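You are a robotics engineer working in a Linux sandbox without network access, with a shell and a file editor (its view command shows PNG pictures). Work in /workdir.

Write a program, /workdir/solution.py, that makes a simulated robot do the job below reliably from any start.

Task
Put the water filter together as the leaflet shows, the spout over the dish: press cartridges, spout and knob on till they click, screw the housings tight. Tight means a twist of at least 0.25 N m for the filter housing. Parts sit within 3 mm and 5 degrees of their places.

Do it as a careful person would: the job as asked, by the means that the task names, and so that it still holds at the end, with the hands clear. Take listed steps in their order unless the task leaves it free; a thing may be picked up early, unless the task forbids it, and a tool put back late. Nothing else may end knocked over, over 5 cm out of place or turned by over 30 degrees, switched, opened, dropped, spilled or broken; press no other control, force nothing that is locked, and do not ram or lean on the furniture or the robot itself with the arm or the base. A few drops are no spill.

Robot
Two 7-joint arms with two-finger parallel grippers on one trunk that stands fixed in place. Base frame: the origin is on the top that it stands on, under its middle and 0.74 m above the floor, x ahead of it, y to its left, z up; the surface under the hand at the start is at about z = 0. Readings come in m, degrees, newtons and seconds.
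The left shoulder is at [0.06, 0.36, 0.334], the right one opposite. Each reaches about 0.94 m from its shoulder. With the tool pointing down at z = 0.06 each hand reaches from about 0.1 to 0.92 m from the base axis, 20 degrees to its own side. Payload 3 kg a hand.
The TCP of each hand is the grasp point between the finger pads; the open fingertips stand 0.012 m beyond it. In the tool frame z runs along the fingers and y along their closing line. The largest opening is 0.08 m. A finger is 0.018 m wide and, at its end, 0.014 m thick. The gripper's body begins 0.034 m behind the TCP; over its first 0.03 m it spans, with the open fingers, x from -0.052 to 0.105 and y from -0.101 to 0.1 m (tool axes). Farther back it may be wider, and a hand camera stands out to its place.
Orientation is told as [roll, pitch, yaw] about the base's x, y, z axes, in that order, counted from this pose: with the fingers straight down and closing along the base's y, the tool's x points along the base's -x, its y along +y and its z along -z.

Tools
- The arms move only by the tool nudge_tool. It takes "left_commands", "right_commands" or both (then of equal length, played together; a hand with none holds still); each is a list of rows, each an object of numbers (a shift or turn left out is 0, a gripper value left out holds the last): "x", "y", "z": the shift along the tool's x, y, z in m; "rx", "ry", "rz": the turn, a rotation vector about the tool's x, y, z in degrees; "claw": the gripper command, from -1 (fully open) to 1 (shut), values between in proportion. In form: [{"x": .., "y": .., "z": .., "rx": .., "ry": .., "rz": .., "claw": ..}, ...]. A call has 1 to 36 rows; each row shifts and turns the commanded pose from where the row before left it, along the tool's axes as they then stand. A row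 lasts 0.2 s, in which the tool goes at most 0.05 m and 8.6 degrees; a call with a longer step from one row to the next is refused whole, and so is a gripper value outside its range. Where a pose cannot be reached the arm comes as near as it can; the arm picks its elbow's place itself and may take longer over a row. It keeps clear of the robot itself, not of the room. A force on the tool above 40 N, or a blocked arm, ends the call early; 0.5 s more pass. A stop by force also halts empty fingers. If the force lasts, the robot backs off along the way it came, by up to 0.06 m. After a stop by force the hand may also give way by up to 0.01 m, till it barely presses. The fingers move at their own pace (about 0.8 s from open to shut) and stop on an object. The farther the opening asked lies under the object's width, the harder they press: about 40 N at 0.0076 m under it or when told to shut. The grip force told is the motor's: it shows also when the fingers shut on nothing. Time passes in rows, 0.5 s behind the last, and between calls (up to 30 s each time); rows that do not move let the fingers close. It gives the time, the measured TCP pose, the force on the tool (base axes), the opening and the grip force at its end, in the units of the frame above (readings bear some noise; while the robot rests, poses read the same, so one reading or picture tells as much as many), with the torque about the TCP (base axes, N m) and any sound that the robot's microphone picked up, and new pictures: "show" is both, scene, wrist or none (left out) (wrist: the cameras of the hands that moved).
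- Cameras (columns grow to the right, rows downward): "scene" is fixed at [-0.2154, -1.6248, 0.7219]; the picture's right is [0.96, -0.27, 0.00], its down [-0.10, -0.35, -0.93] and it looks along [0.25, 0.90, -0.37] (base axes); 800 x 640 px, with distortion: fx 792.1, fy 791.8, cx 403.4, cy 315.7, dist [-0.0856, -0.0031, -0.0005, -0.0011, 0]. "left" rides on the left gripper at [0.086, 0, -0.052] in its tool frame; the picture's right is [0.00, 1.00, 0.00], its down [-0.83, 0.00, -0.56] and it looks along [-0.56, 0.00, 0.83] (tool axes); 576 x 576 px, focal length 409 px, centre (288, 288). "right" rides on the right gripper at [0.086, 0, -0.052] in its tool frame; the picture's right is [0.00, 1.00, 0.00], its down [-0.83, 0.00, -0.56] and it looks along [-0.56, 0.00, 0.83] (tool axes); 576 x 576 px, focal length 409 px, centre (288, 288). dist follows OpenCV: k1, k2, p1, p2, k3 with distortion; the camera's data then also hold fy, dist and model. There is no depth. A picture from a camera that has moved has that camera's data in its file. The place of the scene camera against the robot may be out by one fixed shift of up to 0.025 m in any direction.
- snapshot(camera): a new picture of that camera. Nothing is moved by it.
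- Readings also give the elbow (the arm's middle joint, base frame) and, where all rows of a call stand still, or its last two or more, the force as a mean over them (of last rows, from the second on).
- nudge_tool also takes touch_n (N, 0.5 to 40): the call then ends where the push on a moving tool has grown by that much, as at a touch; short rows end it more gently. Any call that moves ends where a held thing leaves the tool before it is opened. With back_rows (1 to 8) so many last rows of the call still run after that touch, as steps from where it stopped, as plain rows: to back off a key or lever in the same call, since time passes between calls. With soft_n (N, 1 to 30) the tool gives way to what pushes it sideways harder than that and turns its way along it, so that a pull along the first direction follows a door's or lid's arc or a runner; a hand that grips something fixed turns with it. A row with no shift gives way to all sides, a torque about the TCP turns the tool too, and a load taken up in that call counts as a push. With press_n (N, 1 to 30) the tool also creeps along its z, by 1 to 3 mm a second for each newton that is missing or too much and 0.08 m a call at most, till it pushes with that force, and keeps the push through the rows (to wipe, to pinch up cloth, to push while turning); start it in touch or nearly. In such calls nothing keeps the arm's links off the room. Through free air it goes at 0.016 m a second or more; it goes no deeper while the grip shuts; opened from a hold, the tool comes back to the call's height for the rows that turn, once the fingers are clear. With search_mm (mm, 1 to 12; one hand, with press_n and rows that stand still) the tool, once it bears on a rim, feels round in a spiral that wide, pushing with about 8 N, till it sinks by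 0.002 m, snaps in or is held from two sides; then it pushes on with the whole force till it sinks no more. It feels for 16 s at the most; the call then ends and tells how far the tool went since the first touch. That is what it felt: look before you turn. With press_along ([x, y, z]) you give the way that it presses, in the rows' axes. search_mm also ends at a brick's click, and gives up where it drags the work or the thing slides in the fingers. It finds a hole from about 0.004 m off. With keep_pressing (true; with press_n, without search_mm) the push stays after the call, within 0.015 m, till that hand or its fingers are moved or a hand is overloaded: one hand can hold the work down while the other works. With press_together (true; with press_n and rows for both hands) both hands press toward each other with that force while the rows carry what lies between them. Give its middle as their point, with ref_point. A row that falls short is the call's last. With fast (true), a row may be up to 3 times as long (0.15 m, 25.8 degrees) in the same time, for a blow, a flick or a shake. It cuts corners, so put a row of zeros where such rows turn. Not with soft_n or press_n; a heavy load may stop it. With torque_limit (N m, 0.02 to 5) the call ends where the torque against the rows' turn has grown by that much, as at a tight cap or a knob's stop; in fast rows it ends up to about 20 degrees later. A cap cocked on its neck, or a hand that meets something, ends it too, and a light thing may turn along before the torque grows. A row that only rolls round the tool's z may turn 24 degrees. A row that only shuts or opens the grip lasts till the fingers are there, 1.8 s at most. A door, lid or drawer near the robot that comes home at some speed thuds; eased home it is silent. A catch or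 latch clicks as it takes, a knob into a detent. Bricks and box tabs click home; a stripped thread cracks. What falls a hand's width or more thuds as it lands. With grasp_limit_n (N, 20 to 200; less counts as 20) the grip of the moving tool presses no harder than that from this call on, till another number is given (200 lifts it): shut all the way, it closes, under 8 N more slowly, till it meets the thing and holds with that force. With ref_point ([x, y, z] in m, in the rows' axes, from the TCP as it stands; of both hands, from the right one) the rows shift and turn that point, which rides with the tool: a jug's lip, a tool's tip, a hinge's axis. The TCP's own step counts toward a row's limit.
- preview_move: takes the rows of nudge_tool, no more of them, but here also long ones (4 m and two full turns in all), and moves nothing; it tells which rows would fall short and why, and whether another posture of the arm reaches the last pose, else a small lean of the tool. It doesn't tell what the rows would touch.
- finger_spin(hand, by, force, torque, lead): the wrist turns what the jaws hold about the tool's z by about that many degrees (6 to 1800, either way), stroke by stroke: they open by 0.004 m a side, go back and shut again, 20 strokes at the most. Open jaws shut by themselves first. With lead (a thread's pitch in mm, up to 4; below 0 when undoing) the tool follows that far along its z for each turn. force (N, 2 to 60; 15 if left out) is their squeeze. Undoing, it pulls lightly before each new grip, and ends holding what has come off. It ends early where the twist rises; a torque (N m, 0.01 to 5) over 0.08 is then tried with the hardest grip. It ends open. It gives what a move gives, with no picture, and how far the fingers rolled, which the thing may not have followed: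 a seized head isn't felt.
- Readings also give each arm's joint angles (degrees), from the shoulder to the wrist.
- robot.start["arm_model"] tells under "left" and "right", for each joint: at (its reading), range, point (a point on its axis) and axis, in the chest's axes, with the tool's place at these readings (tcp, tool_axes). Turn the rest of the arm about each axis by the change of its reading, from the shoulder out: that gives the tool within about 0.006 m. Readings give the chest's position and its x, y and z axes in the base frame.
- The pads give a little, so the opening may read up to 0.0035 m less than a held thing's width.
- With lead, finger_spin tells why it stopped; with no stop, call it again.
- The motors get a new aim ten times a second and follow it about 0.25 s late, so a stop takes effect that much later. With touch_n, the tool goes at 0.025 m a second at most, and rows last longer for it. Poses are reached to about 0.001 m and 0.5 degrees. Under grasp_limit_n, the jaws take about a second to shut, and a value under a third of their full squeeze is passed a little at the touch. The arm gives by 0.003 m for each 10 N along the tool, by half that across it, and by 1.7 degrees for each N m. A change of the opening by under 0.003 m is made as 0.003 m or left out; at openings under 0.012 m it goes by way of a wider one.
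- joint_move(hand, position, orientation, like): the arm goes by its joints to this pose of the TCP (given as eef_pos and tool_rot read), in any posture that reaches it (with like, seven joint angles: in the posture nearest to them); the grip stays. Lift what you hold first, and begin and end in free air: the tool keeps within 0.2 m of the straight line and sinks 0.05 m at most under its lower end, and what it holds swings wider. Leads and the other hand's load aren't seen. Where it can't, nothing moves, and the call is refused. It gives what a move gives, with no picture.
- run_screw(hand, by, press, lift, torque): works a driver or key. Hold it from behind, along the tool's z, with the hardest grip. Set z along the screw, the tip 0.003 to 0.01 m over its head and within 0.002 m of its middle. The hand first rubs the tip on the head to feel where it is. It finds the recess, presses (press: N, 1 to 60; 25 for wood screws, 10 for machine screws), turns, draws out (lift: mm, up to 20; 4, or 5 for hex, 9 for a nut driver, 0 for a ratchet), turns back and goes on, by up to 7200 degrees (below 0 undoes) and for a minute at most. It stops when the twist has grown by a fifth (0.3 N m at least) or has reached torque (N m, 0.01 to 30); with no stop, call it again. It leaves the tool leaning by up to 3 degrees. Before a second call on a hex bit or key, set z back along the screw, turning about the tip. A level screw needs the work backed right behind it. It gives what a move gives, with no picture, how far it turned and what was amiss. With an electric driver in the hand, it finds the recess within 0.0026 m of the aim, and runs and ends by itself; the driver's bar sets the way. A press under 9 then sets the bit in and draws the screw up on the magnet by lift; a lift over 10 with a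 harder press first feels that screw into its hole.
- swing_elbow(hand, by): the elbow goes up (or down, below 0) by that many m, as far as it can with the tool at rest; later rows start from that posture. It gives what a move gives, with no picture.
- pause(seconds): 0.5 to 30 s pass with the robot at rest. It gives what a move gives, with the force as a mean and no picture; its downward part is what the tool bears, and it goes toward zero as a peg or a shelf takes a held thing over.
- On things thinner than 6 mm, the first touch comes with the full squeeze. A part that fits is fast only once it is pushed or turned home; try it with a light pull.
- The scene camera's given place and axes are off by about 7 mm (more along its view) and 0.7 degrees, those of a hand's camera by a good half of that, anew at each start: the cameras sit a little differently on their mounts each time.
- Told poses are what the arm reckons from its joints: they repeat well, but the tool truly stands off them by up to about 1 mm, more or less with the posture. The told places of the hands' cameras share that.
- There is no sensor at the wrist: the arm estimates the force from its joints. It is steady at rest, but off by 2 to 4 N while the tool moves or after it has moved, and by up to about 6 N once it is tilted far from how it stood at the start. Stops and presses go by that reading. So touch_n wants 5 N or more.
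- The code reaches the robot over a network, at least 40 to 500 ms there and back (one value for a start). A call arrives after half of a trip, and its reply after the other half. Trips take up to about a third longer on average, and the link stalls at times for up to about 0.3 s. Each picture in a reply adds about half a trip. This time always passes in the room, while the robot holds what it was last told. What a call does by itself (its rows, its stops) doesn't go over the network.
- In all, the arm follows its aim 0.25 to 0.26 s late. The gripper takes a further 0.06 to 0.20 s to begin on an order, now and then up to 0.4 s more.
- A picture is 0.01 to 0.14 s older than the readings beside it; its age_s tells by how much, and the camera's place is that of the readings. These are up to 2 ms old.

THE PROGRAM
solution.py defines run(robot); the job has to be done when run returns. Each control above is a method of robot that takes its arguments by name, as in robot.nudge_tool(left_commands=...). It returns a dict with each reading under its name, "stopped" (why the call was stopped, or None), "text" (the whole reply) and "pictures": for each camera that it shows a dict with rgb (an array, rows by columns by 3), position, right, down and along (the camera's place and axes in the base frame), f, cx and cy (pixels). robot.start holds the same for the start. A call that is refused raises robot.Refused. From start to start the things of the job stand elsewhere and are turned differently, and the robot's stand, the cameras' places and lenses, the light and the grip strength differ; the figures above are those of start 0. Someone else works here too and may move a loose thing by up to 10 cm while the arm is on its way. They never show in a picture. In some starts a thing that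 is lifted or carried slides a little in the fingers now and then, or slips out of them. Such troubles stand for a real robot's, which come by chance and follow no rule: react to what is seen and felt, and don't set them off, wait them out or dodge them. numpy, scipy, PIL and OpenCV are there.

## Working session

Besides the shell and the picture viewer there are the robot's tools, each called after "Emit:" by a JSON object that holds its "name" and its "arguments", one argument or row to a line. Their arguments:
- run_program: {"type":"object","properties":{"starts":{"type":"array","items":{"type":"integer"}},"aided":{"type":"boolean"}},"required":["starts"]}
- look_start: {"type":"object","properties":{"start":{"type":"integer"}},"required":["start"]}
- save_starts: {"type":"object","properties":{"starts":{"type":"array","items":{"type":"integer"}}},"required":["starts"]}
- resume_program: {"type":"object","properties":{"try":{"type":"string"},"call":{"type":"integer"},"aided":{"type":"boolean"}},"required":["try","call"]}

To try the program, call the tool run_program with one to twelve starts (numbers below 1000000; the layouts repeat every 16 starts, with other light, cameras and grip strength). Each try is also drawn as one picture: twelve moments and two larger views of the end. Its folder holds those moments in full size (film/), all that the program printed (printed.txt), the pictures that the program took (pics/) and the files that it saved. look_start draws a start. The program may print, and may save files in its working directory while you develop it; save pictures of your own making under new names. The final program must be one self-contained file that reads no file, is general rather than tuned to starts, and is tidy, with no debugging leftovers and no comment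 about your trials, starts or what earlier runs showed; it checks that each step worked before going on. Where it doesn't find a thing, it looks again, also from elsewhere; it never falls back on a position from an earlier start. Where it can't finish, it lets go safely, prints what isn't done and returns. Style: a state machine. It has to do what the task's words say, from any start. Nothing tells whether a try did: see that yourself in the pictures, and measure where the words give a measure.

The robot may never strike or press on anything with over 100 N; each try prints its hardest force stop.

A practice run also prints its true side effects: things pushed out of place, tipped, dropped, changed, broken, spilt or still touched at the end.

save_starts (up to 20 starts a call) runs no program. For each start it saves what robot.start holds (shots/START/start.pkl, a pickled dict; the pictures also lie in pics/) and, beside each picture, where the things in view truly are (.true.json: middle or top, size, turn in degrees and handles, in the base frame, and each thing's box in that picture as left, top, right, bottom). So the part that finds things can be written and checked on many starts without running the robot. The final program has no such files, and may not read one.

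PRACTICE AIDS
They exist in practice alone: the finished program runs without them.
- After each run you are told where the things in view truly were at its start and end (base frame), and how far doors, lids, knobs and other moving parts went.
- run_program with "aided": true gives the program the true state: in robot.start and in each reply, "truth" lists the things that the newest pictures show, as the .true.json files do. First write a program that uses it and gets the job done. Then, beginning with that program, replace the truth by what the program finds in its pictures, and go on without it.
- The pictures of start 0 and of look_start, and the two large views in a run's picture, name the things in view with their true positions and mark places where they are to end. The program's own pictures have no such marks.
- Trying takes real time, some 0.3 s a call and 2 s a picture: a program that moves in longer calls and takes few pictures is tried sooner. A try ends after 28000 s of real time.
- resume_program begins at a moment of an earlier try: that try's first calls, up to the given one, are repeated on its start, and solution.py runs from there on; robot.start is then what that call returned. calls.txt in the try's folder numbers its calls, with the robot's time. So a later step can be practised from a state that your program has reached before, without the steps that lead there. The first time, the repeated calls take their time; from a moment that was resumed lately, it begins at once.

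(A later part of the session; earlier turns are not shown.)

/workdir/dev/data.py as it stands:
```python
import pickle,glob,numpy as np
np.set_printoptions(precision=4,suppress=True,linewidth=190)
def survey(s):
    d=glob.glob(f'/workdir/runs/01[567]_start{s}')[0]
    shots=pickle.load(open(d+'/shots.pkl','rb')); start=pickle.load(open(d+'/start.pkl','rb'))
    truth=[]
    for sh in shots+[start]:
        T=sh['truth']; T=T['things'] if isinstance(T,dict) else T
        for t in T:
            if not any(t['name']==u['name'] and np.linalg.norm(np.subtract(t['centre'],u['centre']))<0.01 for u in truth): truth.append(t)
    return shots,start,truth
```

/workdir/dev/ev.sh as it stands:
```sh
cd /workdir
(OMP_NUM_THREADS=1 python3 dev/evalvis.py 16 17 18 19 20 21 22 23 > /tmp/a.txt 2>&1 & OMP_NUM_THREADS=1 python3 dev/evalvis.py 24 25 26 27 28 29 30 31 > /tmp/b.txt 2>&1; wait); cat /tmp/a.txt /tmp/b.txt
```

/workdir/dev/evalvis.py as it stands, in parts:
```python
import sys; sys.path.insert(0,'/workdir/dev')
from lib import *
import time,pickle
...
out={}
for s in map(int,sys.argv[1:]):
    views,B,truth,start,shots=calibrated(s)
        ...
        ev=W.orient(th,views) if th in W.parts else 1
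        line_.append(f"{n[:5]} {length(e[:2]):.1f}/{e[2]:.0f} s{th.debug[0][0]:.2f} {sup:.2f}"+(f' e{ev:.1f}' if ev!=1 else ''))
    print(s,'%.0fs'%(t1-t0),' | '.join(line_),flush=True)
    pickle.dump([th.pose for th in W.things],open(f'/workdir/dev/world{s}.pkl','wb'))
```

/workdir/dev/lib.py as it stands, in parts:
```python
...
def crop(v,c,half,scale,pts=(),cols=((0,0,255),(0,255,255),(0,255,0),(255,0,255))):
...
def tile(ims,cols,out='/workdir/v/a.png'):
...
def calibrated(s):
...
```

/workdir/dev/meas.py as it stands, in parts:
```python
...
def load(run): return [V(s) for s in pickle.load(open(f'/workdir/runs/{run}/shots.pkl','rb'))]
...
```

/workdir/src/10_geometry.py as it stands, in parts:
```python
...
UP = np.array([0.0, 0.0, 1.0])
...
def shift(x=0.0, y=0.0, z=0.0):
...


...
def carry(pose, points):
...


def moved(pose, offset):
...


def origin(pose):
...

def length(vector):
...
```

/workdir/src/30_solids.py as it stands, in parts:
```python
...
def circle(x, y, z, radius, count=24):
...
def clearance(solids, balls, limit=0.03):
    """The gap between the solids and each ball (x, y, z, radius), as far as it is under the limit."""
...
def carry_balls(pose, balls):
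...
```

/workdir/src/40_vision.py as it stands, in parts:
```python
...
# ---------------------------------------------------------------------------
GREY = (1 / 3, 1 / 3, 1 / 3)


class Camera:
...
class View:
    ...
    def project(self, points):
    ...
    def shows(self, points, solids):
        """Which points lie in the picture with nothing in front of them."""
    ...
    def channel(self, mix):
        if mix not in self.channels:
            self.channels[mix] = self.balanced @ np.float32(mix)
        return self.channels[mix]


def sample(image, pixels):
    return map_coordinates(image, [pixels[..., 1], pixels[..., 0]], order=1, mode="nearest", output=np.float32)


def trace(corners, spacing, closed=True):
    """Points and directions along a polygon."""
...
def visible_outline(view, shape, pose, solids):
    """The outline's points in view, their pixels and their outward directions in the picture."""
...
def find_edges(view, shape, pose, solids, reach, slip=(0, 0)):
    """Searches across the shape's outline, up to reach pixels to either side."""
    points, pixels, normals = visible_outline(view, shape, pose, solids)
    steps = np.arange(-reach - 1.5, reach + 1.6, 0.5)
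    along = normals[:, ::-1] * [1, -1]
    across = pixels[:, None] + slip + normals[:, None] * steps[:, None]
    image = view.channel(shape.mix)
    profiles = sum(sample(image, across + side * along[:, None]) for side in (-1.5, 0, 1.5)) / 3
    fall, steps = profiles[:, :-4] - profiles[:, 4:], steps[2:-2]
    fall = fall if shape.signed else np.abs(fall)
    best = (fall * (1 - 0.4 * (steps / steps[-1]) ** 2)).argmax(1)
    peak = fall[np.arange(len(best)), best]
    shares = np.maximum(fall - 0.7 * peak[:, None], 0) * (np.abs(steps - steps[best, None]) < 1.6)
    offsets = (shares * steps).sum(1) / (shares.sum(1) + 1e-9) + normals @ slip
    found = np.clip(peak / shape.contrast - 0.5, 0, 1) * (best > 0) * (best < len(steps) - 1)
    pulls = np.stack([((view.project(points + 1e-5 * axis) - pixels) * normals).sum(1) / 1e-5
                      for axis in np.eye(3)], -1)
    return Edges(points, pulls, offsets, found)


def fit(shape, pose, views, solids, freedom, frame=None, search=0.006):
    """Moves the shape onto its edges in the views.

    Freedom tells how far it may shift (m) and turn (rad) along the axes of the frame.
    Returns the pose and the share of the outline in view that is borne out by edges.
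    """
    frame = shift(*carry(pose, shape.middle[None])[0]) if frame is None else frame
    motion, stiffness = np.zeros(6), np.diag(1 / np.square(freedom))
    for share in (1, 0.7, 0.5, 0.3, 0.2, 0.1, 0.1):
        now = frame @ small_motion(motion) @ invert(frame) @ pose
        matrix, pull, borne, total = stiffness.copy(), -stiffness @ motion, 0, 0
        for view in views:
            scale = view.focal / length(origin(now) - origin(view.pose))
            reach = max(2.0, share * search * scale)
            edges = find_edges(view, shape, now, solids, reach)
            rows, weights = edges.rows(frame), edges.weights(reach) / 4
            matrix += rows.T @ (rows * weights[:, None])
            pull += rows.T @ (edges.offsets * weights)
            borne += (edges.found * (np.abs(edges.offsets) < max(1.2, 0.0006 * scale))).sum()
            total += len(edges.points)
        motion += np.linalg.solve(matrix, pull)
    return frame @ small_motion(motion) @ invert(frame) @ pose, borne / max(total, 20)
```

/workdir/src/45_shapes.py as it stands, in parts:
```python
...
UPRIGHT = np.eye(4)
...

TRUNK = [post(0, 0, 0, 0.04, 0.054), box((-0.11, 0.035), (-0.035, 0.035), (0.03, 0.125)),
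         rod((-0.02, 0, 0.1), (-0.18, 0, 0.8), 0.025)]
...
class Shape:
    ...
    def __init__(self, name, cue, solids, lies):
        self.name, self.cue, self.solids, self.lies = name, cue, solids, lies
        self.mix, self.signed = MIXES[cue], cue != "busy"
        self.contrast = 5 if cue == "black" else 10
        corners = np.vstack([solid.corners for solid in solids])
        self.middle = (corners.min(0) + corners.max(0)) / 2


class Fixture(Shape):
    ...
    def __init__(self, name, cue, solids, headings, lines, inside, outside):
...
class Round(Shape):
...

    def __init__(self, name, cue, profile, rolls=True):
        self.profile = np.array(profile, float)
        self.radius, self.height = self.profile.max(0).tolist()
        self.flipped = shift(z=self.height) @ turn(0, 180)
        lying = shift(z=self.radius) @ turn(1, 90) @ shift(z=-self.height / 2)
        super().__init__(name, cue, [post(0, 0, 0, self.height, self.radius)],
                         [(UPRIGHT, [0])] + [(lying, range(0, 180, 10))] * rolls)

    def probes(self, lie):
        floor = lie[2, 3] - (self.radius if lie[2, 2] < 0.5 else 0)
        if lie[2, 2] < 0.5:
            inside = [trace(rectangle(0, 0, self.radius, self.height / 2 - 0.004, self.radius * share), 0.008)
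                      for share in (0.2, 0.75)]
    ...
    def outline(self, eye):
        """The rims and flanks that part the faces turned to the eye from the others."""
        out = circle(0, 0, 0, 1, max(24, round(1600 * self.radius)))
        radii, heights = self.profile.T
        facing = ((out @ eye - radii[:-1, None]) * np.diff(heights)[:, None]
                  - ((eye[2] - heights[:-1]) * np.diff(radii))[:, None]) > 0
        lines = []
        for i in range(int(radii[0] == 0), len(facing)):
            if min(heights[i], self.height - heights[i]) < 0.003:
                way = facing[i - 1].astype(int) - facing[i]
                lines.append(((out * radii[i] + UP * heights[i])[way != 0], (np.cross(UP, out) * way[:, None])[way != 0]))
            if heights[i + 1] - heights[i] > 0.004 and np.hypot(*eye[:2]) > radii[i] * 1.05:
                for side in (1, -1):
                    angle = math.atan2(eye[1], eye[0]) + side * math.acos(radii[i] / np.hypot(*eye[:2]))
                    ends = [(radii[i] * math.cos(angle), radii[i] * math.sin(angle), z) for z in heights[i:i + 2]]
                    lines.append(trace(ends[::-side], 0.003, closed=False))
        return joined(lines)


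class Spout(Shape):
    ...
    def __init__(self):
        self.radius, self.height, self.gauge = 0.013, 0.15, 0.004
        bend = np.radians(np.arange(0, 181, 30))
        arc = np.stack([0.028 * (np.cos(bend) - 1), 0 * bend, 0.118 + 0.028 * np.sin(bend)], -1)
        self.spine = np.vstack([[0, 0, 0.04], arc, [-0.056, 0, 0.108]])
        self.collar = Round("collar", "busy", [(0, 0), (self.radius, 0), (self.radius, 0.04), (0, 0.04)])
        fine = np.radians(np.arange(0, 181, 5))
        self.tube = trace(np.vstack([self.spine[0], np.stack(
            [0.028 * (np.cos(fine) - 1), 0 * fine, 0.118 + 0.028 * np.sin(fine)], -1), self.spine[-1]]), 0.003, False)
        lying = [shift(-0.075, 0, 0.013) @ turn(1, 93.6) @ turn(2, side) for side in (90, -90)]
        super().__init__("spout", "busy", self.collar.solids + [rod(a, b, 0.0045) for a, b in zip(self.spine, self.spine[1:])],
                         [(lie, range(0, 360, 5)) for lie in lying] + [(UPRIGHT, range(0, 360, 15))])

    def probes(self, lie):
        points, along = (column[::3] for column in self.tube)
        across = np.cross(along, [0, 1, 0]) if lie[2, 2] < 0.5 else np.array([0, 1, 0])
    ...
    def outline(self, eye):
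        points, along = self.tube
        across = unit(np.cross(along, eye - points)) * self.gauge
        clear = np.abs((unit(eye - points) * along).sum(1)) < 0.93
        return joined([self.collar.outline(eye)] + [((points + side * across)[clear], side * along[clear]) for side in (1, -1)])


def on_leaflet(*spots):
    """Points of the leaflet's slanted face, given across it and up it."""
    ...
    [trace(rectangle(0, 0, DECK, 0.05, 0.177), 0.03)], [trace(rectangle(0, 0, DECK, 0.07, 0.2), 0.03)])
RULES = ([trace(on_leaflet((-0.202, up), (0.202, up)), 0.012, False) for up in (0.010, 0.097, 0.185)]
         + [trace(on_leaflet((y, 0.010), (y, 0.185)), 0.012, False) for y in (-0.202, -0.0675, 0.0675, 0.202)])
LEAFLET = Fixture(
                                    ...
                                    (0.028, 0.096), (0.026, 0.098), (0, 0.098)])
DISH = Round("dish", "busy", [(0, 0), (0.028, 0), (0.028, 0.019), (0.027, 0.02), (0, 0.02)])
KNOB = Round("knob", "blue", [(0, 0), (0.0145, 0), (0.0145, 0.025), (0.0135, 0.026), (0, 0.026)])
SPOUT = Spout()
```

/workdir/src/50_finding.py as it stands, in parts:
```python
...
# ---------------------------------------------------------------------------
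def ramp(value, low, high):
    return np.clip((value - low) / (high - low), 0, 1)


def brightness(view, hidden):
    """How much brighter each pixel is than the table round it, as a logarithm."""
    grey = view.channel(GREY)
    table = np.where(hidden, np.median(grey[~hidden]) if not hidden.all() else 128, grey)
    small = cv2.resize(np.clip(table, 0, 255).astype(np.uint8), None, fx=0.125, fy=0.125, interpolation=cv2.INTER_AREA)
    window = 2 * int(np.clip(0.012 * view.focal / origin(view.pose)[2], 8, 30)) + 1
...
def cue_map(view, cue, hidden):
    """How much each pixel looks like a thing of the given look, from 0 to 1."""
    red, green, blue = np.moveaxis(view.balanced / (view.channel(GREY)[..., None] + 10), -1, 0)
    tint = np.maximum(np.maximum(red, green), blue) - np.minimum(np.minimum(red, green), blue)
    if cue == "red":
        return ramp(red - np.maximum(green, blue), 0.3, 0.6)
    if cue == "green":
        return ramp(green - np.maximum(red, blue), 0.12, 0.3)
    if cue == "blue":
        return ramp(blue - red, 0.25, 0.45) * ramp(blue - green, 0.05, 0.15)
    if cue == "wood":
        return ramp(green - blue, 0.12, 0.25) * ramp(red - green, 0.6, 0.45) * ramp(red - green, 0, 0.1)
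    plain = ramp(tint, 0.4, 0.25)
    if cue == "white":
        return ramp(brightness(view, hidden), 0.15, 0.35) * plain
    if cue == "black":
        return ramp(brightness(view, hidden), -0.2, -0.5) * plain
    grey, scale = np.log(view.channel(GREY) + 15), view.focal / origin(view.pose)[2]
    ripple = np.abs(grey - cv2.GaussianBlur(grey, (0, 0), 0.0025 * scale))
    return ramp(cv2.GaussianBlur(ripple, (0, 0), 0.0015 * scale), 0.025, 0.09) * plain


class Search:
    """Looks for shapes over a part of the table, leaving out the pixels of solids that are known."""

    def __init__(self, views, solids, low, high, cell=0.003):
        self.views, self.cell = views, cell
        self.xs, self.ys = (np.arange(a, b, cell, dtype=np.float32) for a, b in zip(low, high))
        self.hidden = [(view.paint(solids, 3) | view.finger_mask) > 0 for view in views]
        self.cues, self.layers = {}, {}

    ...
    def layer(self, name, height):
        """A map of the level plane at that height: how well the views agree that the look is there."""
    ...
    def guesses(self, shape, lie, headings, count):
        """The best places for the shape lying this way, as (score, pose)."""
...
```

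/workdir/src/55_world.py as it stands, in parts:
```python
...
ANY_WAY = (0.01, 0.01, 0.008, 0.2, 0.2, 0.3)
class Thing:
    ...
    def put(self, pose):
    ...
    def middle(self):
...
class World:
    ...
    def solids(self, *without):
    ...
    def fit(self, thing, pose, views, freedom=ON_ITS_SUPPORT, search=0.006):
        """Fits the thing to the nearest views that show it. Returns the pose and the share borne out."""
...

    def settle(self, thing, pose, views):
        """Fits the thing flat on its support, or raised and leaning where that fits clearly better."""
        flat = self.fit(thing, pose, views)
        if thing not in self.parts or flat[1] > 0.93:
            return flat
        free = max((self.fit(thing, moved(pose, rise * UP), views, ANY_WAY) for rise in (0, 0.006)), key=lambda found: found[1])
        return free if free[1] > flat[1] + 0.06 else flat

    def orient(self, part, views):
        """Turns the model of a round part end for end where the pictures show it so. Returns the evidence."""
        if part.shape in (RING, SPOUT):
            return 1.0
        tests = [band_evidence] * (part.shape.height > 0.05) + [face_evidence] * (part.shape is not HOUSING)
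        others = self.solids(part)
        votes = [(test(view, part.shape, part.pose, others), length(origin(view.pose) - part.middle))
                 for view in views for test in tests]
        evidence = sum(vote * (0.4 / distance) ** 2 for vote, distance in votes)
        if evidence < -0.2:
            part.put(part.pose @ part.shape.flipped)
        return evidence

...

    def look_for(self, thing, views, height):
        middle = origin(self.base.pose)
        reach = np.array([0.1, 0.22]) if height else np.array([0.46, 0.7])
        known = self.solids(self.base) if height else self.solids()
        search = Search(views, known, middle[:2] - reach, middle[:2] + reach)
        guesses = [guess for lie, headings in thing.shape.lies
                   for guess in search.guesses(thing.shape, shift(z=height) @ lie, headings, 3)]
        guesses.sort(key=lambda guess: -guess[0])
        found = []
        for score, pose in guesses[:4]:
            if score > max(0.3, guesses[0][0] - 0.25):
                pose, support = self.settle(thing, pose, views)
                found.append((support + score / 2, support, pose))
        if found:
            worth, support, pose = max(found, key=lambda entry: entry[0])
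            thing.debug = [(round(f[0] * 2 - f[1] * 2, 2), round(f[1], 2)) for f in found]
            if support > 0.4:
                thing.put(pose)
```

View /workdir/v/a.png

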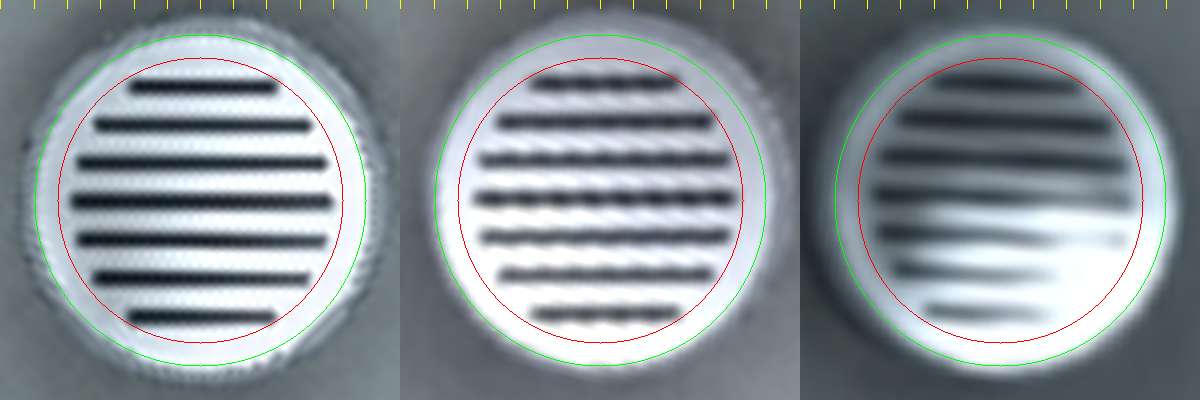

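```bash
cd /workdir; python3 - <<'E'
p='/workdir/src/45_shapes.py'; s=open(p).read()
s=s.replace("for up in (0.010, 0.097, 0.185)]","for up in (0.001, 0.010, 0.097, 0.185)]")
s=s.replace("def __init__(self, name, cue, profile, rolls=True):\n        self.profile = np.array(profile, float)","def __init__(self, name, cue, profile, rolls=True, plate=None):\n        self.profile, self.plate = np.array(profile, float), plate")
s=s.replace("""        lines = []
        for i in range(int(radii""","""        lines = [(out * self.plate + UP * self.height, np.cross(UP, out))] * 2 if self.plate and eye[2] > self.height else []
        for i in range(int(radii""")
s=s.replace("(0.028, 0.019), (0.027, 0.02), (0, 0.02)])","(0.028, 0.019), (0.027, 0.02), (0, 0.02)], plate=0.0253)")
s=s.replace("(0.0145, 0.025), (0.0135, 0.026)","(0.0145, 0.024), (0.0125, 0.026)")
s=s.replace("        self.contrast = 5 if cue == \"black\" else 10\n","        self.contrast = 6 if cue in (\"black\", \"busy\") else 10\n")
open(p,'w').write(s)
p='/workdir/src/40_vision.py'; s=open(p).read()
s=s.replace('''        if mix not in self.channels:
            self.channels[mix] = self.balanced @ np.float32(mix)
''','''        """A mix of the colours; one that leaves out grey is also freed of shading."""
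        if mix not in self.channels:
            self.channels[mix] = self.balanced @ np.float32(mix)
            if sum(mix) == 0:
                self.channels[mix] *= 130 / (self.channel(GREY) + 30)
''')
s=s.replace('''    best = (fall * (1 - 0.4 * (steps / steps[-1]) ** 2)).argmax(1)
''','''    crest = (fall >= np.roll(fall, 1, 1)) & (fall >= np.roll(fall, -1, 1))
    best = (crest * np.minimum(fall, fall ** 0.25 * (3 * shape.contrast) ** 0.75 if not shape.signed else fall)
            * (1 - 0.4 * (steps / steps[-1]) ** 2)).argmax(1)
''')
open(p,'w').write(s)
p='/workdir/dev/evalvis.py'; s=open(p).read()
s=s.replace('''f"{n[:5]} {length(e[:2]):.1f}/{e[2]:.0f} s{th.debug[0][0]:.2f} {sup:.2f}"+(f' e{ev:.1f}' if ev!=1 else '')''','''f"{n[:2]} {length(e[:2]):.1f}"+(f"/{e[2]:.0f}" if abs(e[2])>0.9 else '')+f" {sup*100:.0f}"+(f' e{ev:.1f}' if ev!=1 else '')''').replace("' | '.join","'|'.join")
open(p,'w').write(s)
E
bash dev/ev.sh 2>&1 | cut -c1-330
```

```text
16 12s le 45.9 66|sp 0.8 49|se 1.1 99|se 1.8 99|se 2.1 93|ho 1.2 92 e1.7|ho 1.3 99 e5.1|ho 2.1 92 e1.6|kn 1.2/3 91 e5.5|wh 2.0 87 e-2.3|bl 1.7 94 e5.1|gr 0.9 93 e1.7|di 1.6 64 e1.3|sp 1.6 66
17 12s le 44.2 63|sp 1.5 52|se 0.8 99|se 0.1 99|se 0.8 96|ho 0.4 95 e3.2|ho 1.0 85 e-2.9|ho 2.3 87 e-0.6|kn 0.6/4 96 e6.1|wh 0.7 95 e-1.2|bl 0.7 86 e2.1|gr 2.9 81 e-1.7|di 0.4 65 e2.7|sp 2.0/-4 58
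18 13s le 44.9 59|sp 1.9 52|se 1.4/3 97|se 1.4 96|se 1.4 91|ho 0.3 87 e-4.2|ho 1.5 83 e-3.3|ho 1.6/2 80 e-0.6|kn 0.7 86 e3.0|wh 1.1 92 e-1.2|bl 1.1 68 e4.0|gr 1.4 85 e3.1|di 1.7 67 e4.2|sp 1.8 55
19 11s le 27.6 65|sp 1.6 52|se 1.9 100|se 1.6 100|se 0.5 95|ho 0.8 97 e5.1|ho 2.3 90 e-4.2|ho 2.8 83 e-3.3|kn 1.1/1 93 e2.4|wh 1.6 99 e-1.0|bl 1.3 93 e-5.5|gr 0.4 94 e-3.2|di 0.6 58 e2.7|sp 1.4/7 43
20 11s le 10.1 68|sp 1.3 54|se 0.0 99|se 0.4 100|se 1.5 95|ho 1.4 98 e1.7|ho 1.0 92 e1.2|ho 1.0 88 e-3.9|kn 0.9/4 97 e6.4|wh 1.4 94 e1.4|bl 1.0 95 e4.1|gr 0.8 92 e-3.3|di 0.4 68 e3.3|sp 0.8 57
21 11s le 40.8 62|sp 1.2 54|se 1.2 96|se 0.8 89|se 1.0 95|ho 1.9 96 e0.6|ho 1.7 80 e-0.7|ho 2.5 82 e-1.7|kn 1.7/1 93 e4.0|wh 0.9 89 e-1.0|bl 1.6 94 e-1.5|gr 0.9 79 e-1.2|di 1.5 64 e4.4|sp 1.2 52
22 11s le 1.3 86|sp 1.1 71|se 1.0 100|se 0.4 99|se 0.6 100|ho 1.1 99 e3.4|ho 0.3/1 100 e3.4|ho 1.7 90 e-3.1|kn 0.7/2 90 e4.3|wh 0.7 97 e2.4|bl 0.4 98 e-3.3|gr 0.5 95 e3.2|di 0.4 68 e4.7|sp 1.8 65
23 12s le 28.7 63|sp 1.2 62|se 0.5 99|se 1.4 97|se 0.5 93|ho 1.2 96 e1.8|ho 0.8 87 e5.4|ho 1.8 85 e-4.9|kn 1.3/5 89 e6.1|wh 1.8 84 e-2.8|bl 2.1 92 e-2.2|gr 0.8 85 e-2.2|di 1.1 56 e1.9|sp 50.4/-6 44
24 12s leaflet LOST|sp 2.1 61|se 1.5 100|se 0.8 100|se 0.9 98|ho 0.3 93 e-5.7|ho 0.7 90 e-5.7|ho 0.7 98 e3.7|kn 0.1/5 98 e5.2|wh 0.3 89 e1.5|bl 0.5 81 e4.4|gr 0.9 91 e2.4|di 1.5 58 e2.4|sp 0.5 52
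25 11s le 44.4 64|sp 1.7 68|se 0.5 99|se 0.8 97|se 1.1 95|ho 0.4 96 e6.3|ho 0.5 89 e-1.2|ho 0.3 89 e3.7|kn 0.6/3 93 e1.2|wh 0.3 96 e-2.7|bl 0.5 96 e-3.2|gr 1.0 93 e3.8|di 0.2 63 e3.5|sp 2.9/-6 61
26 12s le 9.1 73|sp 0.3 69|se 1.0 100|se 0.3 99|se 0.4 99|ho 2.1 96 e-1.7|ho 1.3 89 e-5.0|ho 1.5 88 e-2.8|kn 1.3/2 98 e3.5|wh 0.2 90 e-1.5|bl 0.7 95 e-3.3|gr 1.1 92 e-4.3|di 0.9/5 56 e5.7|sp 3.8 46
27 10s le 9.4 70|sp 1.4 54|se 0.2 100|se 0.4 100|se 0.2 100|ho 0.9 97 e6.1|ho 0.7 97 e4.3|ho 0.4 98 e4.0|kn 1.2/2 100 e4.4|wh 0.7 91 e-1.3|bl 1.0 97 e-3.2|gr 1.0 91 e5.9|di 0.5 63 e3.7|sp 1.5 50
28 12s le 44.3 64|sp 1.0 61|se 1.1/3 100|se 0.9 97|se 0.7 94|ho 0.1 97 e3.8|ho 1.1 88 e1.7|ho 1.5 87 e-3.2|kn 0.9/3 95 e4.7|wh 1.0 98 e-2.2|bl 0.4 96 e-5.3|gr 0.8 93 e4.7|di 0.6 69 e3.4|sp 1.2 73
29 11s le 8.9 69|sp 438.0 67|se 0.6 99|se 0.6 99|se 0.8 96|ho 1.5 91 e-2.7|ho 1.0 86 e-4.2|ho 0.2 86 e-0.6|kn 0.9 98 e4.4|wh 0.9 95 e0.0|bl 0.6 91 e-1.2|gr 0.5 97 e-0.8|di 1.0 66 e4.3|sp 607.2/60 65
30 12s le 1.4 79|sp 0.7 54|se 0.8 100|se 0.7 97|se 0.4 97|ho 0.9 95 e5.8|ho 1.2 93 e-5.0|ho 0.9 87 e-3.5|kn 0.9/3 96 e6.4|wh 0.8 89 e2.6|bl 0.6 94 e-4.5|gr 0.2 87 e3.0|di 0.9 60 e1.2|spout LOST
31 12s le 9.4 69|sp 2.2 52|se 1.6 100|se 1.2 97|se 1.2 99|ho 0.2 99 e4.1|ho 1.1 90 e-1.6|ho 0.9 89 e-3.6|kn 0.5/2 98 e5.1|wh 0.5 90 e-2.5|bl 2.4/2 69 e-0.9|gr 0.6 92 e-4.9|di 1.1 53 e2.1|sp 0.2 65
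```

```bash
cd /workdir; python3 - <<'E'
p='/workdir/src/40_vision.py'; s=open(p).read()
s=s.replace('''        """A mix of the colours; one that leaves out grey is also freed of shading."""
''','').replace('''            if sum(mix) == 0:
                self.channels[mix] *= 130 / (self.channel(GREY) + 30)
''','')
open(p,'w').write(s)
E
python3 - <<'E'
import sys; sys.path.insert(0,'/workdir/dev')
from lib import *
import pickle
ims=[]
for s in (19,23,26,29,30):
    views,B,truth,start,shots=calibrated(s)
    W=World()
    for th,p in zip(W.things,pickle.load(open(f'dev/world{s}.pkl','rb'))): th.put(p)
    t=[t for t in truth if t['name']=='spout'][0]; c=np.array(t['centre'])
    S=Search(views,TRUNK+W.base.solids,c[:2]-0.1,c[:2]+0.1,0.002)
    vs=sorted(views,key=lambda v: length(v.project(c[None])[0]-288) if v.shows(c[None],[])[0] else 1e4)
    col=[crop(v,c,80,1.8,[] if W.parts[-1].pose is None else [visible_outline(v,SPOUT,W.parts[-1].pose,[])[0][::2]]) for v in vs[:2]]
    L=S.layer('busy',0.008); b=S.border; col.append(cv2.resize(L[b:-b,b:-b][::-1,::-1],(288,288)))
    ims.append(col)
    S=Search(views,TRUNK+W.base.solids,(0.3,-0.5),(0.75,0.5)); g=S.guesses(LEAFLET,UPRIGHT,range(-45,46),3)
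    t=[t for t in truth if t['name']=='leaflet'][0]
    print(s,t['centre'],t['yaw'],[(round(a,2),carry(p,LEAFLET.middle[None])[0,:2].round(3).tolist(),round(math.degrees(math.atan2(p[1,0],p[0,0])))) for a,p in g])
tile([c[i] for i in range(3) for c in ims],5)
E
```

```text
19 [0.674, -0.083, 0.133] -91.0 [(0.45, [0.672, -0.092], -2), (0.37, [0.669, -0.125], -2), (0.36, [0.672, -0.058], -1)]
23 [0.677, 0.007, 0.133] -90.0 [(0.4, [0.672, 0.002], -1), (0.32, [0.678, -0.032], 0), (0.31, [0.675, -0.134], 2)]
26 [0.669, -0.005, 0.133] -91.0 [(0.55, [0.669, -0.004], -1), (0.45, [0.666, -0.044], -2), (0.42, [0.669, 0.023], -1)]
29 [0.669, 0.14, 0.133] -90.0 [(0.46, [0.666, 0.131], -1), (0.38, [0.669, 0.1], 0), (0.35, [0.669, 0.169], 0)]
30 [0.586, -0.154, 0.133] -97.0 [(0.56, [0.585, -0.155], -7), (0.44, [0.588, -0.128], -7), (0.43, [0.579, -0.198], -8)]
```

View /workdir/v/a.png

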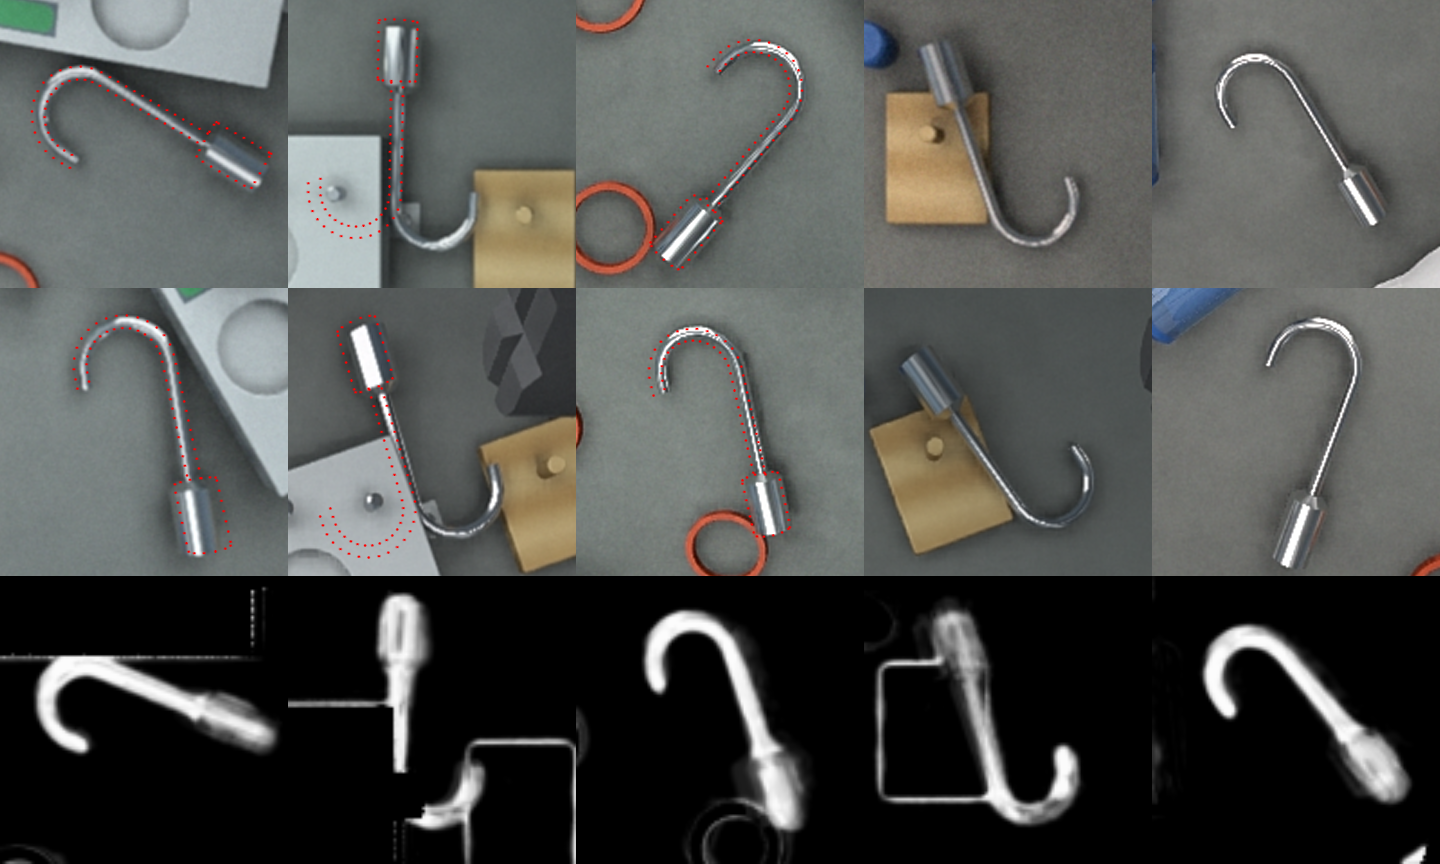

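```bash
cd /workdir; python3 - <<'E'
p='/workdir/src/40_vision.py'; s=open(p).read()
s=s.replace('''GREY = (1 / 3, 1 / 3, 1 / 3)
''','''GREY = (1 / 3, 1 / 3, 1 / 3)
GLINT = "glint"
''')
s=s.replace('''            self.channels[mix] = self.balanced @ np.float32(mix)
        return self.channels[mix]
''','''            self.channels[mix] = self.glint() if mix is GLINT else self.balanced @ np.float32(mix)
        return self.channels[mix]

    def glint(self):
        """Bright within the outermost edges of shiny things, whatever they mirror."""
        slope = np.hypot(*np.gradient(cv2.GaussianBlur(np.log(self.channel(GREY) + 30), (0, 0), 0.6)))
        grain = max(float(np.median(slope)), 0.002)
        size = 2 * round(0.003 * self.focal / max(origin(self.pose)[2], 0.15)) + 1
        filled = cv2.morphologyEx(ramp(slope, 3 * grain, 3 * grain + 0.02), cv2.MORPH_CLOSE,
                                  cv2.getStructuringElement(cv2.MORPH_ELLIPSE, (size, size)))
        return 60 * cv2.GaussianBlur(cv2.erode(filled, np.ones((4, 4), np.uint8), anchor=(2, 2))
                                     if False else cv2.erode(filled, cv2.getStructuringElement(cv2.MORPH_ELLIPSE, (5, 5))), (0, 0), 1)
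''')
s=s.replace('''        return 60 * cv2.GaussianBlur(cv2.erode(filled, np.ones((4, 4), np.uint8), anchor=(2, 2))
                                     if False else cv2.erode(filled, cv2.getStructuringElement(cv2.MORPH_ELLIPSE, (5, 5))), (0, 0), 1)
''','''        return 60 * cv2.GaussianBlur(cv2.erode(filled, disc(2)), (0, 0), 1)
''').replace('''        size = 2 * round(0.003 * self.focal / max(origin(self.pose)[2], 0.15)) + 1
        filled = cv2.morphologyEx(ramp(slope, 3 * grain, 3 * grain + 0.02), cv2.MORPH_CLOSE,
                                  cv2.getStructuringElement(cv2.MORPH_ELLIPSE, (size, size)))
''','''        gap = disc(round(0.003 * self.focal / max(origin(self.pose)[2], 0.15)))
        filled = cv2.morphologyEx(ramp(slope, 3 * grain, 3 * grain + 0.02), cv2.MORPH_CLOSE, gap)
''')
s=s.replace('''def sample(image, pixels):''','''def ramp(value, low, high):
    return np.clip((value - low) / (high - low), 0, 1)


def disc(radius):
    return cv2.getStructuringElement(cv2.MORPH_ELLIPSE, (2 * radius + 1,) * 2)


def sample(image, pixels):''')
s=s.replace('''    crest = (fall >= np.roll(fall, 1, 1)) & (fall >= np.roll(fall, -1, 1))
    best = (crest * np.minimum(fall, fall ** 0.25 * (3 * shape.contrast) ** 0.75 if not shape.signed else fall)
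            * (1 - 0.4 * (steps / steps[-1]) ** 2)).argmax(1)
''','''    best = (fall * (1 - 0.4 * (steps / steps[-1]) ** 2)).argmax(1)
''')
open(p,'w').write(s)
p='/workdir/src/50_finding.py'; s=open(p).read()
s=s.replace('''def ramp(value, low, high):
    return np.clip((value - low) / (high - low), 0, 1)


''','')
open(p,'w').write(s)
p='/workdir/src/45_shapes.py'; s=open(p).read()
s=s.replace('''                         [(lie, range(0, 360, 5)) for lie in lying] + [(UPRIGHT, range(0, 360, 15))])
''','''                         [(lie, range(0, 360, 5)) for lie in lying] + [(UPRIGHT, range(0, 360, 15))])
        self.mix, self.signed = GLINT, True
        self.balls = np.vstack([self.collar.balls, np.insert(self.tube[0][::3], 3, self.gauge, 1)])
''')
s=s.replace("[((points + side * across)[clear], side * along[clear]) for side in (1, -1)])","[((points + side * across)[clear], SG * side * along[clear]) for side in (1, -1)])")
s=s.replace('''                         [(UPRIGHT, [0])] + [(lying, range(0, 180, 10))] * rolls)
''','''                         [(UPRIGHT, [0])] + [(lying, range(0, 180, 10))] * rolls)
        size = min(self.radius, self.height / 2)
        spread = circle(0, 0, 0, self.radius - size, 1 if size == self.radius else 12)
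        levels = np.linspace(size, self.height - size, 1 + math.ceil((self.height - 2 * size) / size * 1.5))
        self.balls = np.array([(x, y, z, size) for x, y, _ in spread for z in levels])
''')
s=s.replace("         + [trace(on_leaflet((y, 0.010), (y, 0.185)), 0.012, False) for y in (-0.202, -0.0675, 0.0675, 0.202)])",
"         + [trace(on_leaflet((y, 0.010), (y, 0.185)), 0.012, False) for y in (-0.21, -0.202, -0.0675, 0.0675, 0.202, 0.21)])")
s=s.replace("SG * side","side")
open(p,'w').write(s)
p='/workdir/src/55_world.py'; s=open(p).read()
old=s[s.index('    def settle('):s.index('    def orient(')]
s=s.replace(old,'''    def overlap(self, part, pose):
        """How deep the part would stand in other things."""
        return -clearance(self.solids(part) + [TABLE], carry_balls(pose, part.shape.balls)).min()

    def settle(self, thing, pose, views):
        """Fits the thing flat on its support; where it can't lie so, or hardly looks so, also raised and leaning."""
        flat, support = self.fit(thing, pose, views)
        if thing not in self.parts or (support > 0.6 and self.overlap(thing, flat) < 0.004):
            return flat, support
        free, better = max((self.fit(thing, moved(flat, rise * UP), views, ANY_WAY) for rise in (0, 0.006)), key=lambda found: found[1])
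        sunk = max(0, -clearance([TABLE], carry_balls(free, thing.shape.balls)).min())
        return (moved(free, sunk * UP), better) if better > support + 0.03 else (flat, support)

''')
old=s[s.index('    def look_for('):]
s=s.replace(old,'''    def look_for(self, thing, views, height):
        low, high = ((-0.08, -0.2), (0.08, 0.2)) if height else ((-0.45, -0.5), (0.36, 0.62))
        hiding = self.solids(self.base) if height else self.solids()
        if thing.shape is SPOUT:
            hiding = [solid for solid in hiding if solid.high[2] > 0.012]
        search = Search(views, hiding, origin(self.base.pose)[:2] + low, origin(self.base.pose)[:2] + high)
        guesses = [guess for lie, headings in thing.shape.lies
                   for guess in search.guesses(thing.shape, shift(z=height) @ lie, headings, 3)
                   if thing not in self.parts or self.overlap(thing, guess[1]) < 0.014]
        guesses.sort(key=lambda guess: -guess[0])
        found = []
        for score, pose in guesses[:4]:
            if score > max(0.3, guesses[0][0] - 0.2):
                pose, support = self.settle(thing, pose, views)
                found.append((score + support / 2, support, pose))
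        if found:
            _, support, pose = max(found, key=lambda entry: entry[0])
            thing.debug = [(round(f[0] - f[1] / 2, 2), round(f[1], 2)) for f in found]
            if support > 0.35:
                thing.put(pose)
''')
open(p,'w').write(s)
p='/workdir/src/45_shapes.py'; s=open(p).read()
s=s.replace("TRUNK = [post","TABLE = box((-1, 2), (-2, 2), (-1, 0))\nTRUNK = [post")
open(p,'w').write(s)
E
cat > /tmp/t.py <<'E'
import sys; sys.path.insert(0,'/workdir/dev')
from lib import *
import pickle
ims=[]
for s in map(int,sys.argv[1:]):
    views,B,truth,start,shots=calibrated(s)
    W=World()
    for th,p in zip(W.things,pickle.load(open(f'dev/world{s}.pkl','rb'))): th.put(p)
    sp=W.parts[-1]; sp.put(None); W.rest.put(None); W.search(views)
    t=[t for t in truth if t['name']=='spout'][0]; c=np.array(t['centre'])
    print(s,sp.debug,None if sp.pose is None else ((sp.middle-c)*1000).round(1),t['tilt'],None if sp.pose is None else np.degrees(np.arccos(sp.pose[2,:3])).round())
    vs=sorted(views,key=lambda v: length(v.project(c[None])[0]-288) if v.shows(c[None],[])[0] else 1e4)
    col=[crop(v,c,80,1.8,[] if sp.pose is None else [visible_outline(v,SPOUT,sp.pose,[])[0][::2]]) for v in vs[:2]]
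    vs[1].rgb=np.dstack([(vs[1].channel(GLINT)*4).astype(np.uint8)]*3); col.append(crop(vs[1],c,80,1.8))
    ims.append(col)
tile([c[i] for i in range(3) for c in ims],len(ims))
E
python3 /tmp/t.py 19 23 26 29 30 2>&1 | sed 's/np.float32//g;s/np.float64//g'
```

```text
19 [((0.59), (0.19)), ((0.58), (0.12)), ((0.57), (0.09)), ((0.56), (0.19))] None 94 None
23 [((0.58), (0.12)), ((0.58), (0.12)), ((0.58), (0.16)), ((0.57), (0.24))] None 91 None
26 [((0.61), (0.1)), ((0.59), (0.19)), ((0.58), (0.13)), ((0.57), (0.1))] None 94 None
29 [((0.74), (0.35)), ((0.74), (0.64)), ((0.73), (0.28)), ((0.65), (0.15))] [164.7 573.3  65.7] 98 [93. 91.  4.]
30 [((0.72), (0.1)), ((0.68), (0.15)), ((0.66), (0.09)), ((0.58), (0.11))] None 94 None
```

View /workdir/v/a.png

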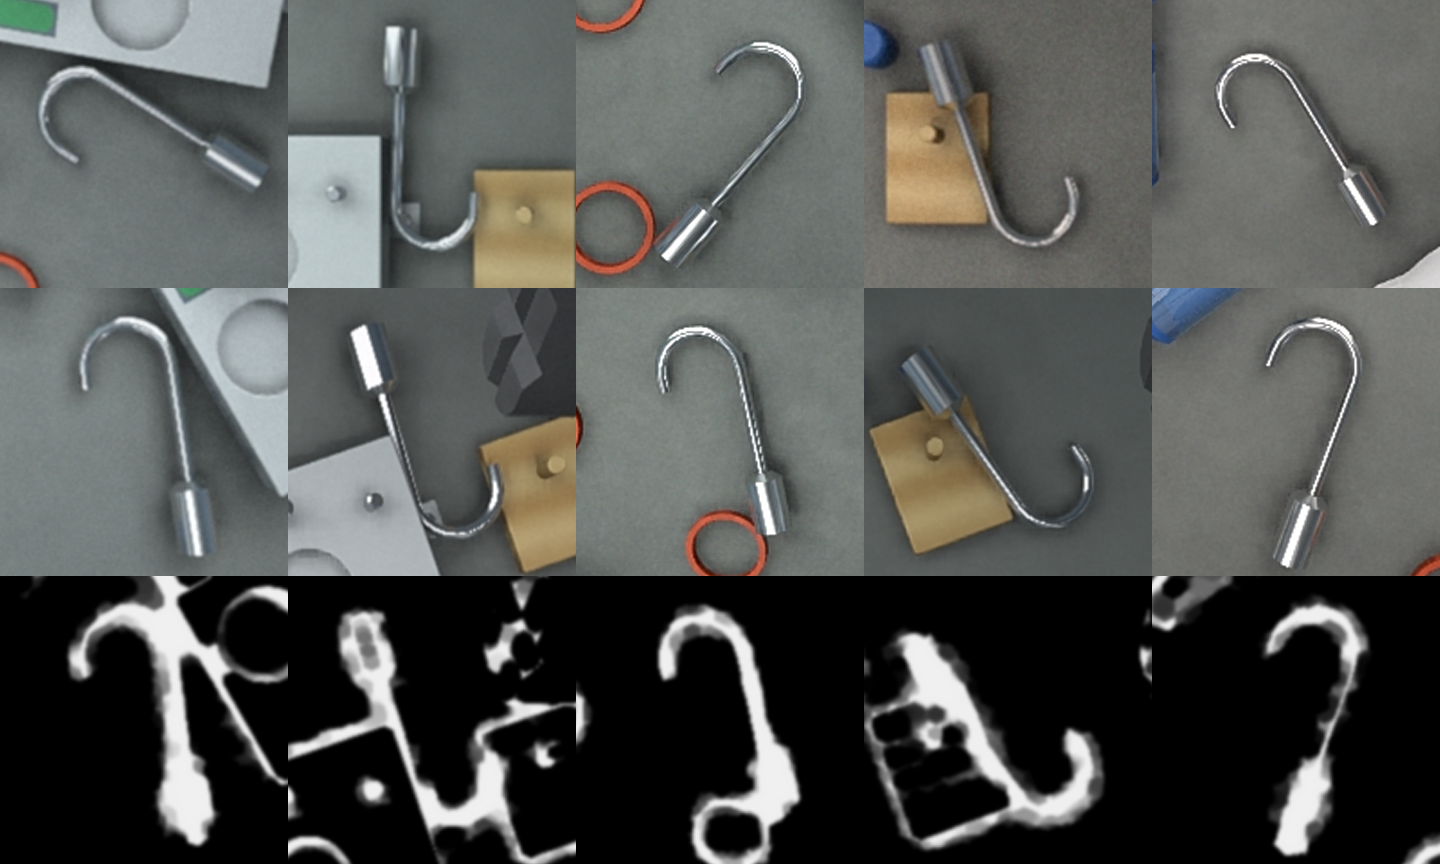

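```bash
cd /workdir; python3 - <<'E'
p='/workdir/src/40_vision.py'; s=open(p).read()
old=s[s.index('    def glint(self):'):s.index('def ramp(')]
s=s.replace(old,'''    def ripple(self):
        """From 0 on plain ground to 100 where the brightness changes within a few millimetres."""
        grey, scale = np.log(self.channel(GREY) + 15), self.focal / max(origin(self.pose)[2], 0.2)
        change = np.abs(grey - cv2.GaussianBlur(grey, (0, 0), 0.0018 * scale))
        return 100 * ramp(cv2.GaussianBlur(change, (0, 0), 0.0012 * scale), 0.015, 0.06)


''')
s=s.replace('GLINT = "glint"','RIPPLE = "ripple"').replace("self.glint() if mix is GLINT","self.ripple() if mix is RIPPLE")
s=s.replace('''def disc(radius):
    return cv2.getStructuringElement(cv2.MORPH_ELLIPSE, (2 * radius + 1,) * 2)


''','')
s=s.replace("max(1.2, 0.0006 * scale)","max(1.2, shape.tolerance * scale)")
s=s.replace("reach = max(2.0, share * search * scale)","reach = max(2.0, max(share * search, 1.5 * shape.tolerance) * scale)")
open(p,'w').write(s)
p='/workdir/src/50_finding.py'; s=open(p).read()
old=s[s.index('    grey, scale = np.log(view.channel(GREY) + 15)'):s.index('class Search')]
s=s.replace(old,'''    return view.channel(RIPPLE) / 100 * plain


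''')
open(p,'w').write(s)
p='/workdir/src/45_shapes.py'; s=open(p).read()
s=s.replace("self.mix, self.signed = GLINT, True","self.mix, self.signed, self.tolerance = RIPPLE, True, 0.002")
s=s.replace('''        self.contrast = 6 if cue in ("black", "busy") else 10
''','''        self.contrast, self.tolerance = 6 if cue in ("black", "busy") else 10, 0.0006
''')
s=s.replace("* self.gauge\n        clear","* (self.gauge + 0.001)\n        clear")
s=s.replace("[((points + side * across)[clear], side * along[clear])","[((points + side * across)[clear], -side * along[clear])")
open(p,'w').write(s)
p='/workdir/src/55_world.py'; s=open(p).read()
s=s.replace("thing.debug = [","if not height: thing.debug = [")
open(p,'w').write(s)
E
sed -i 's/channel(GLINT)\*4/channel(RIPPLE)*2.5/; s/sp.put(None); W.rest.put(None)/sp.put(None); W.rest.put(None); W.leaflet.put(None)/' /tmp/t.py
python3 - <<'E'
import sys; sys.path.insert(0,'/workdir/dev')
from lib import *
views,B,truth,start,shots=calibrated(19); v=views[4]
P=shift(0.4,0.1,0)@SPOUT.lies[0][0]
pts,px,nr=visible_outline(v,SPOUT,P,[])
sp=v.project(carry(P,np.vstack([SPOUT.tube[0],[[0,0,z] for z in np.arange(0.01,0.035,0.003)]])))
near=sp[length(px[:,None]-sp[None]).argmin(1)]
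print(np.sign(((px-near)*nr).sum(1)).astype(int)[::6])
E
python3 /tmp/t.py 19 23 26 29 30 2>&1 | sed 's/np.float32//g;s/np.float64//g'
```

```text
[ 1  1  1  1  1  1  1 -1 -1  1  1  1  1  1  1  1  1  1  1  1  1  1  1  1  1  1  1  1]
19 [((0.85), (0.6))] [-1.6 -1.7  1.2] 94 [ 79. 169.  90.]
23 [((0.74), (0.46)), ((0.54), (0.49))] [ 1.2 -0.3 -5.7] 91 [ 90. 176.  94.]
26 [((0.86), (0.63))] [-1.1 -0.4 -0.7] 94 [ 90. 176.  94.]
29 [((0.65), (0.6)), ((0.46), (0.39))] [ 3.2 -0.9 -3.9] 98 [ 84. 173.  94.]
30 [((0.9), (0.64))] [-1.6 -0.1 -0.7] 94 [ 90. 176.  94.]
```

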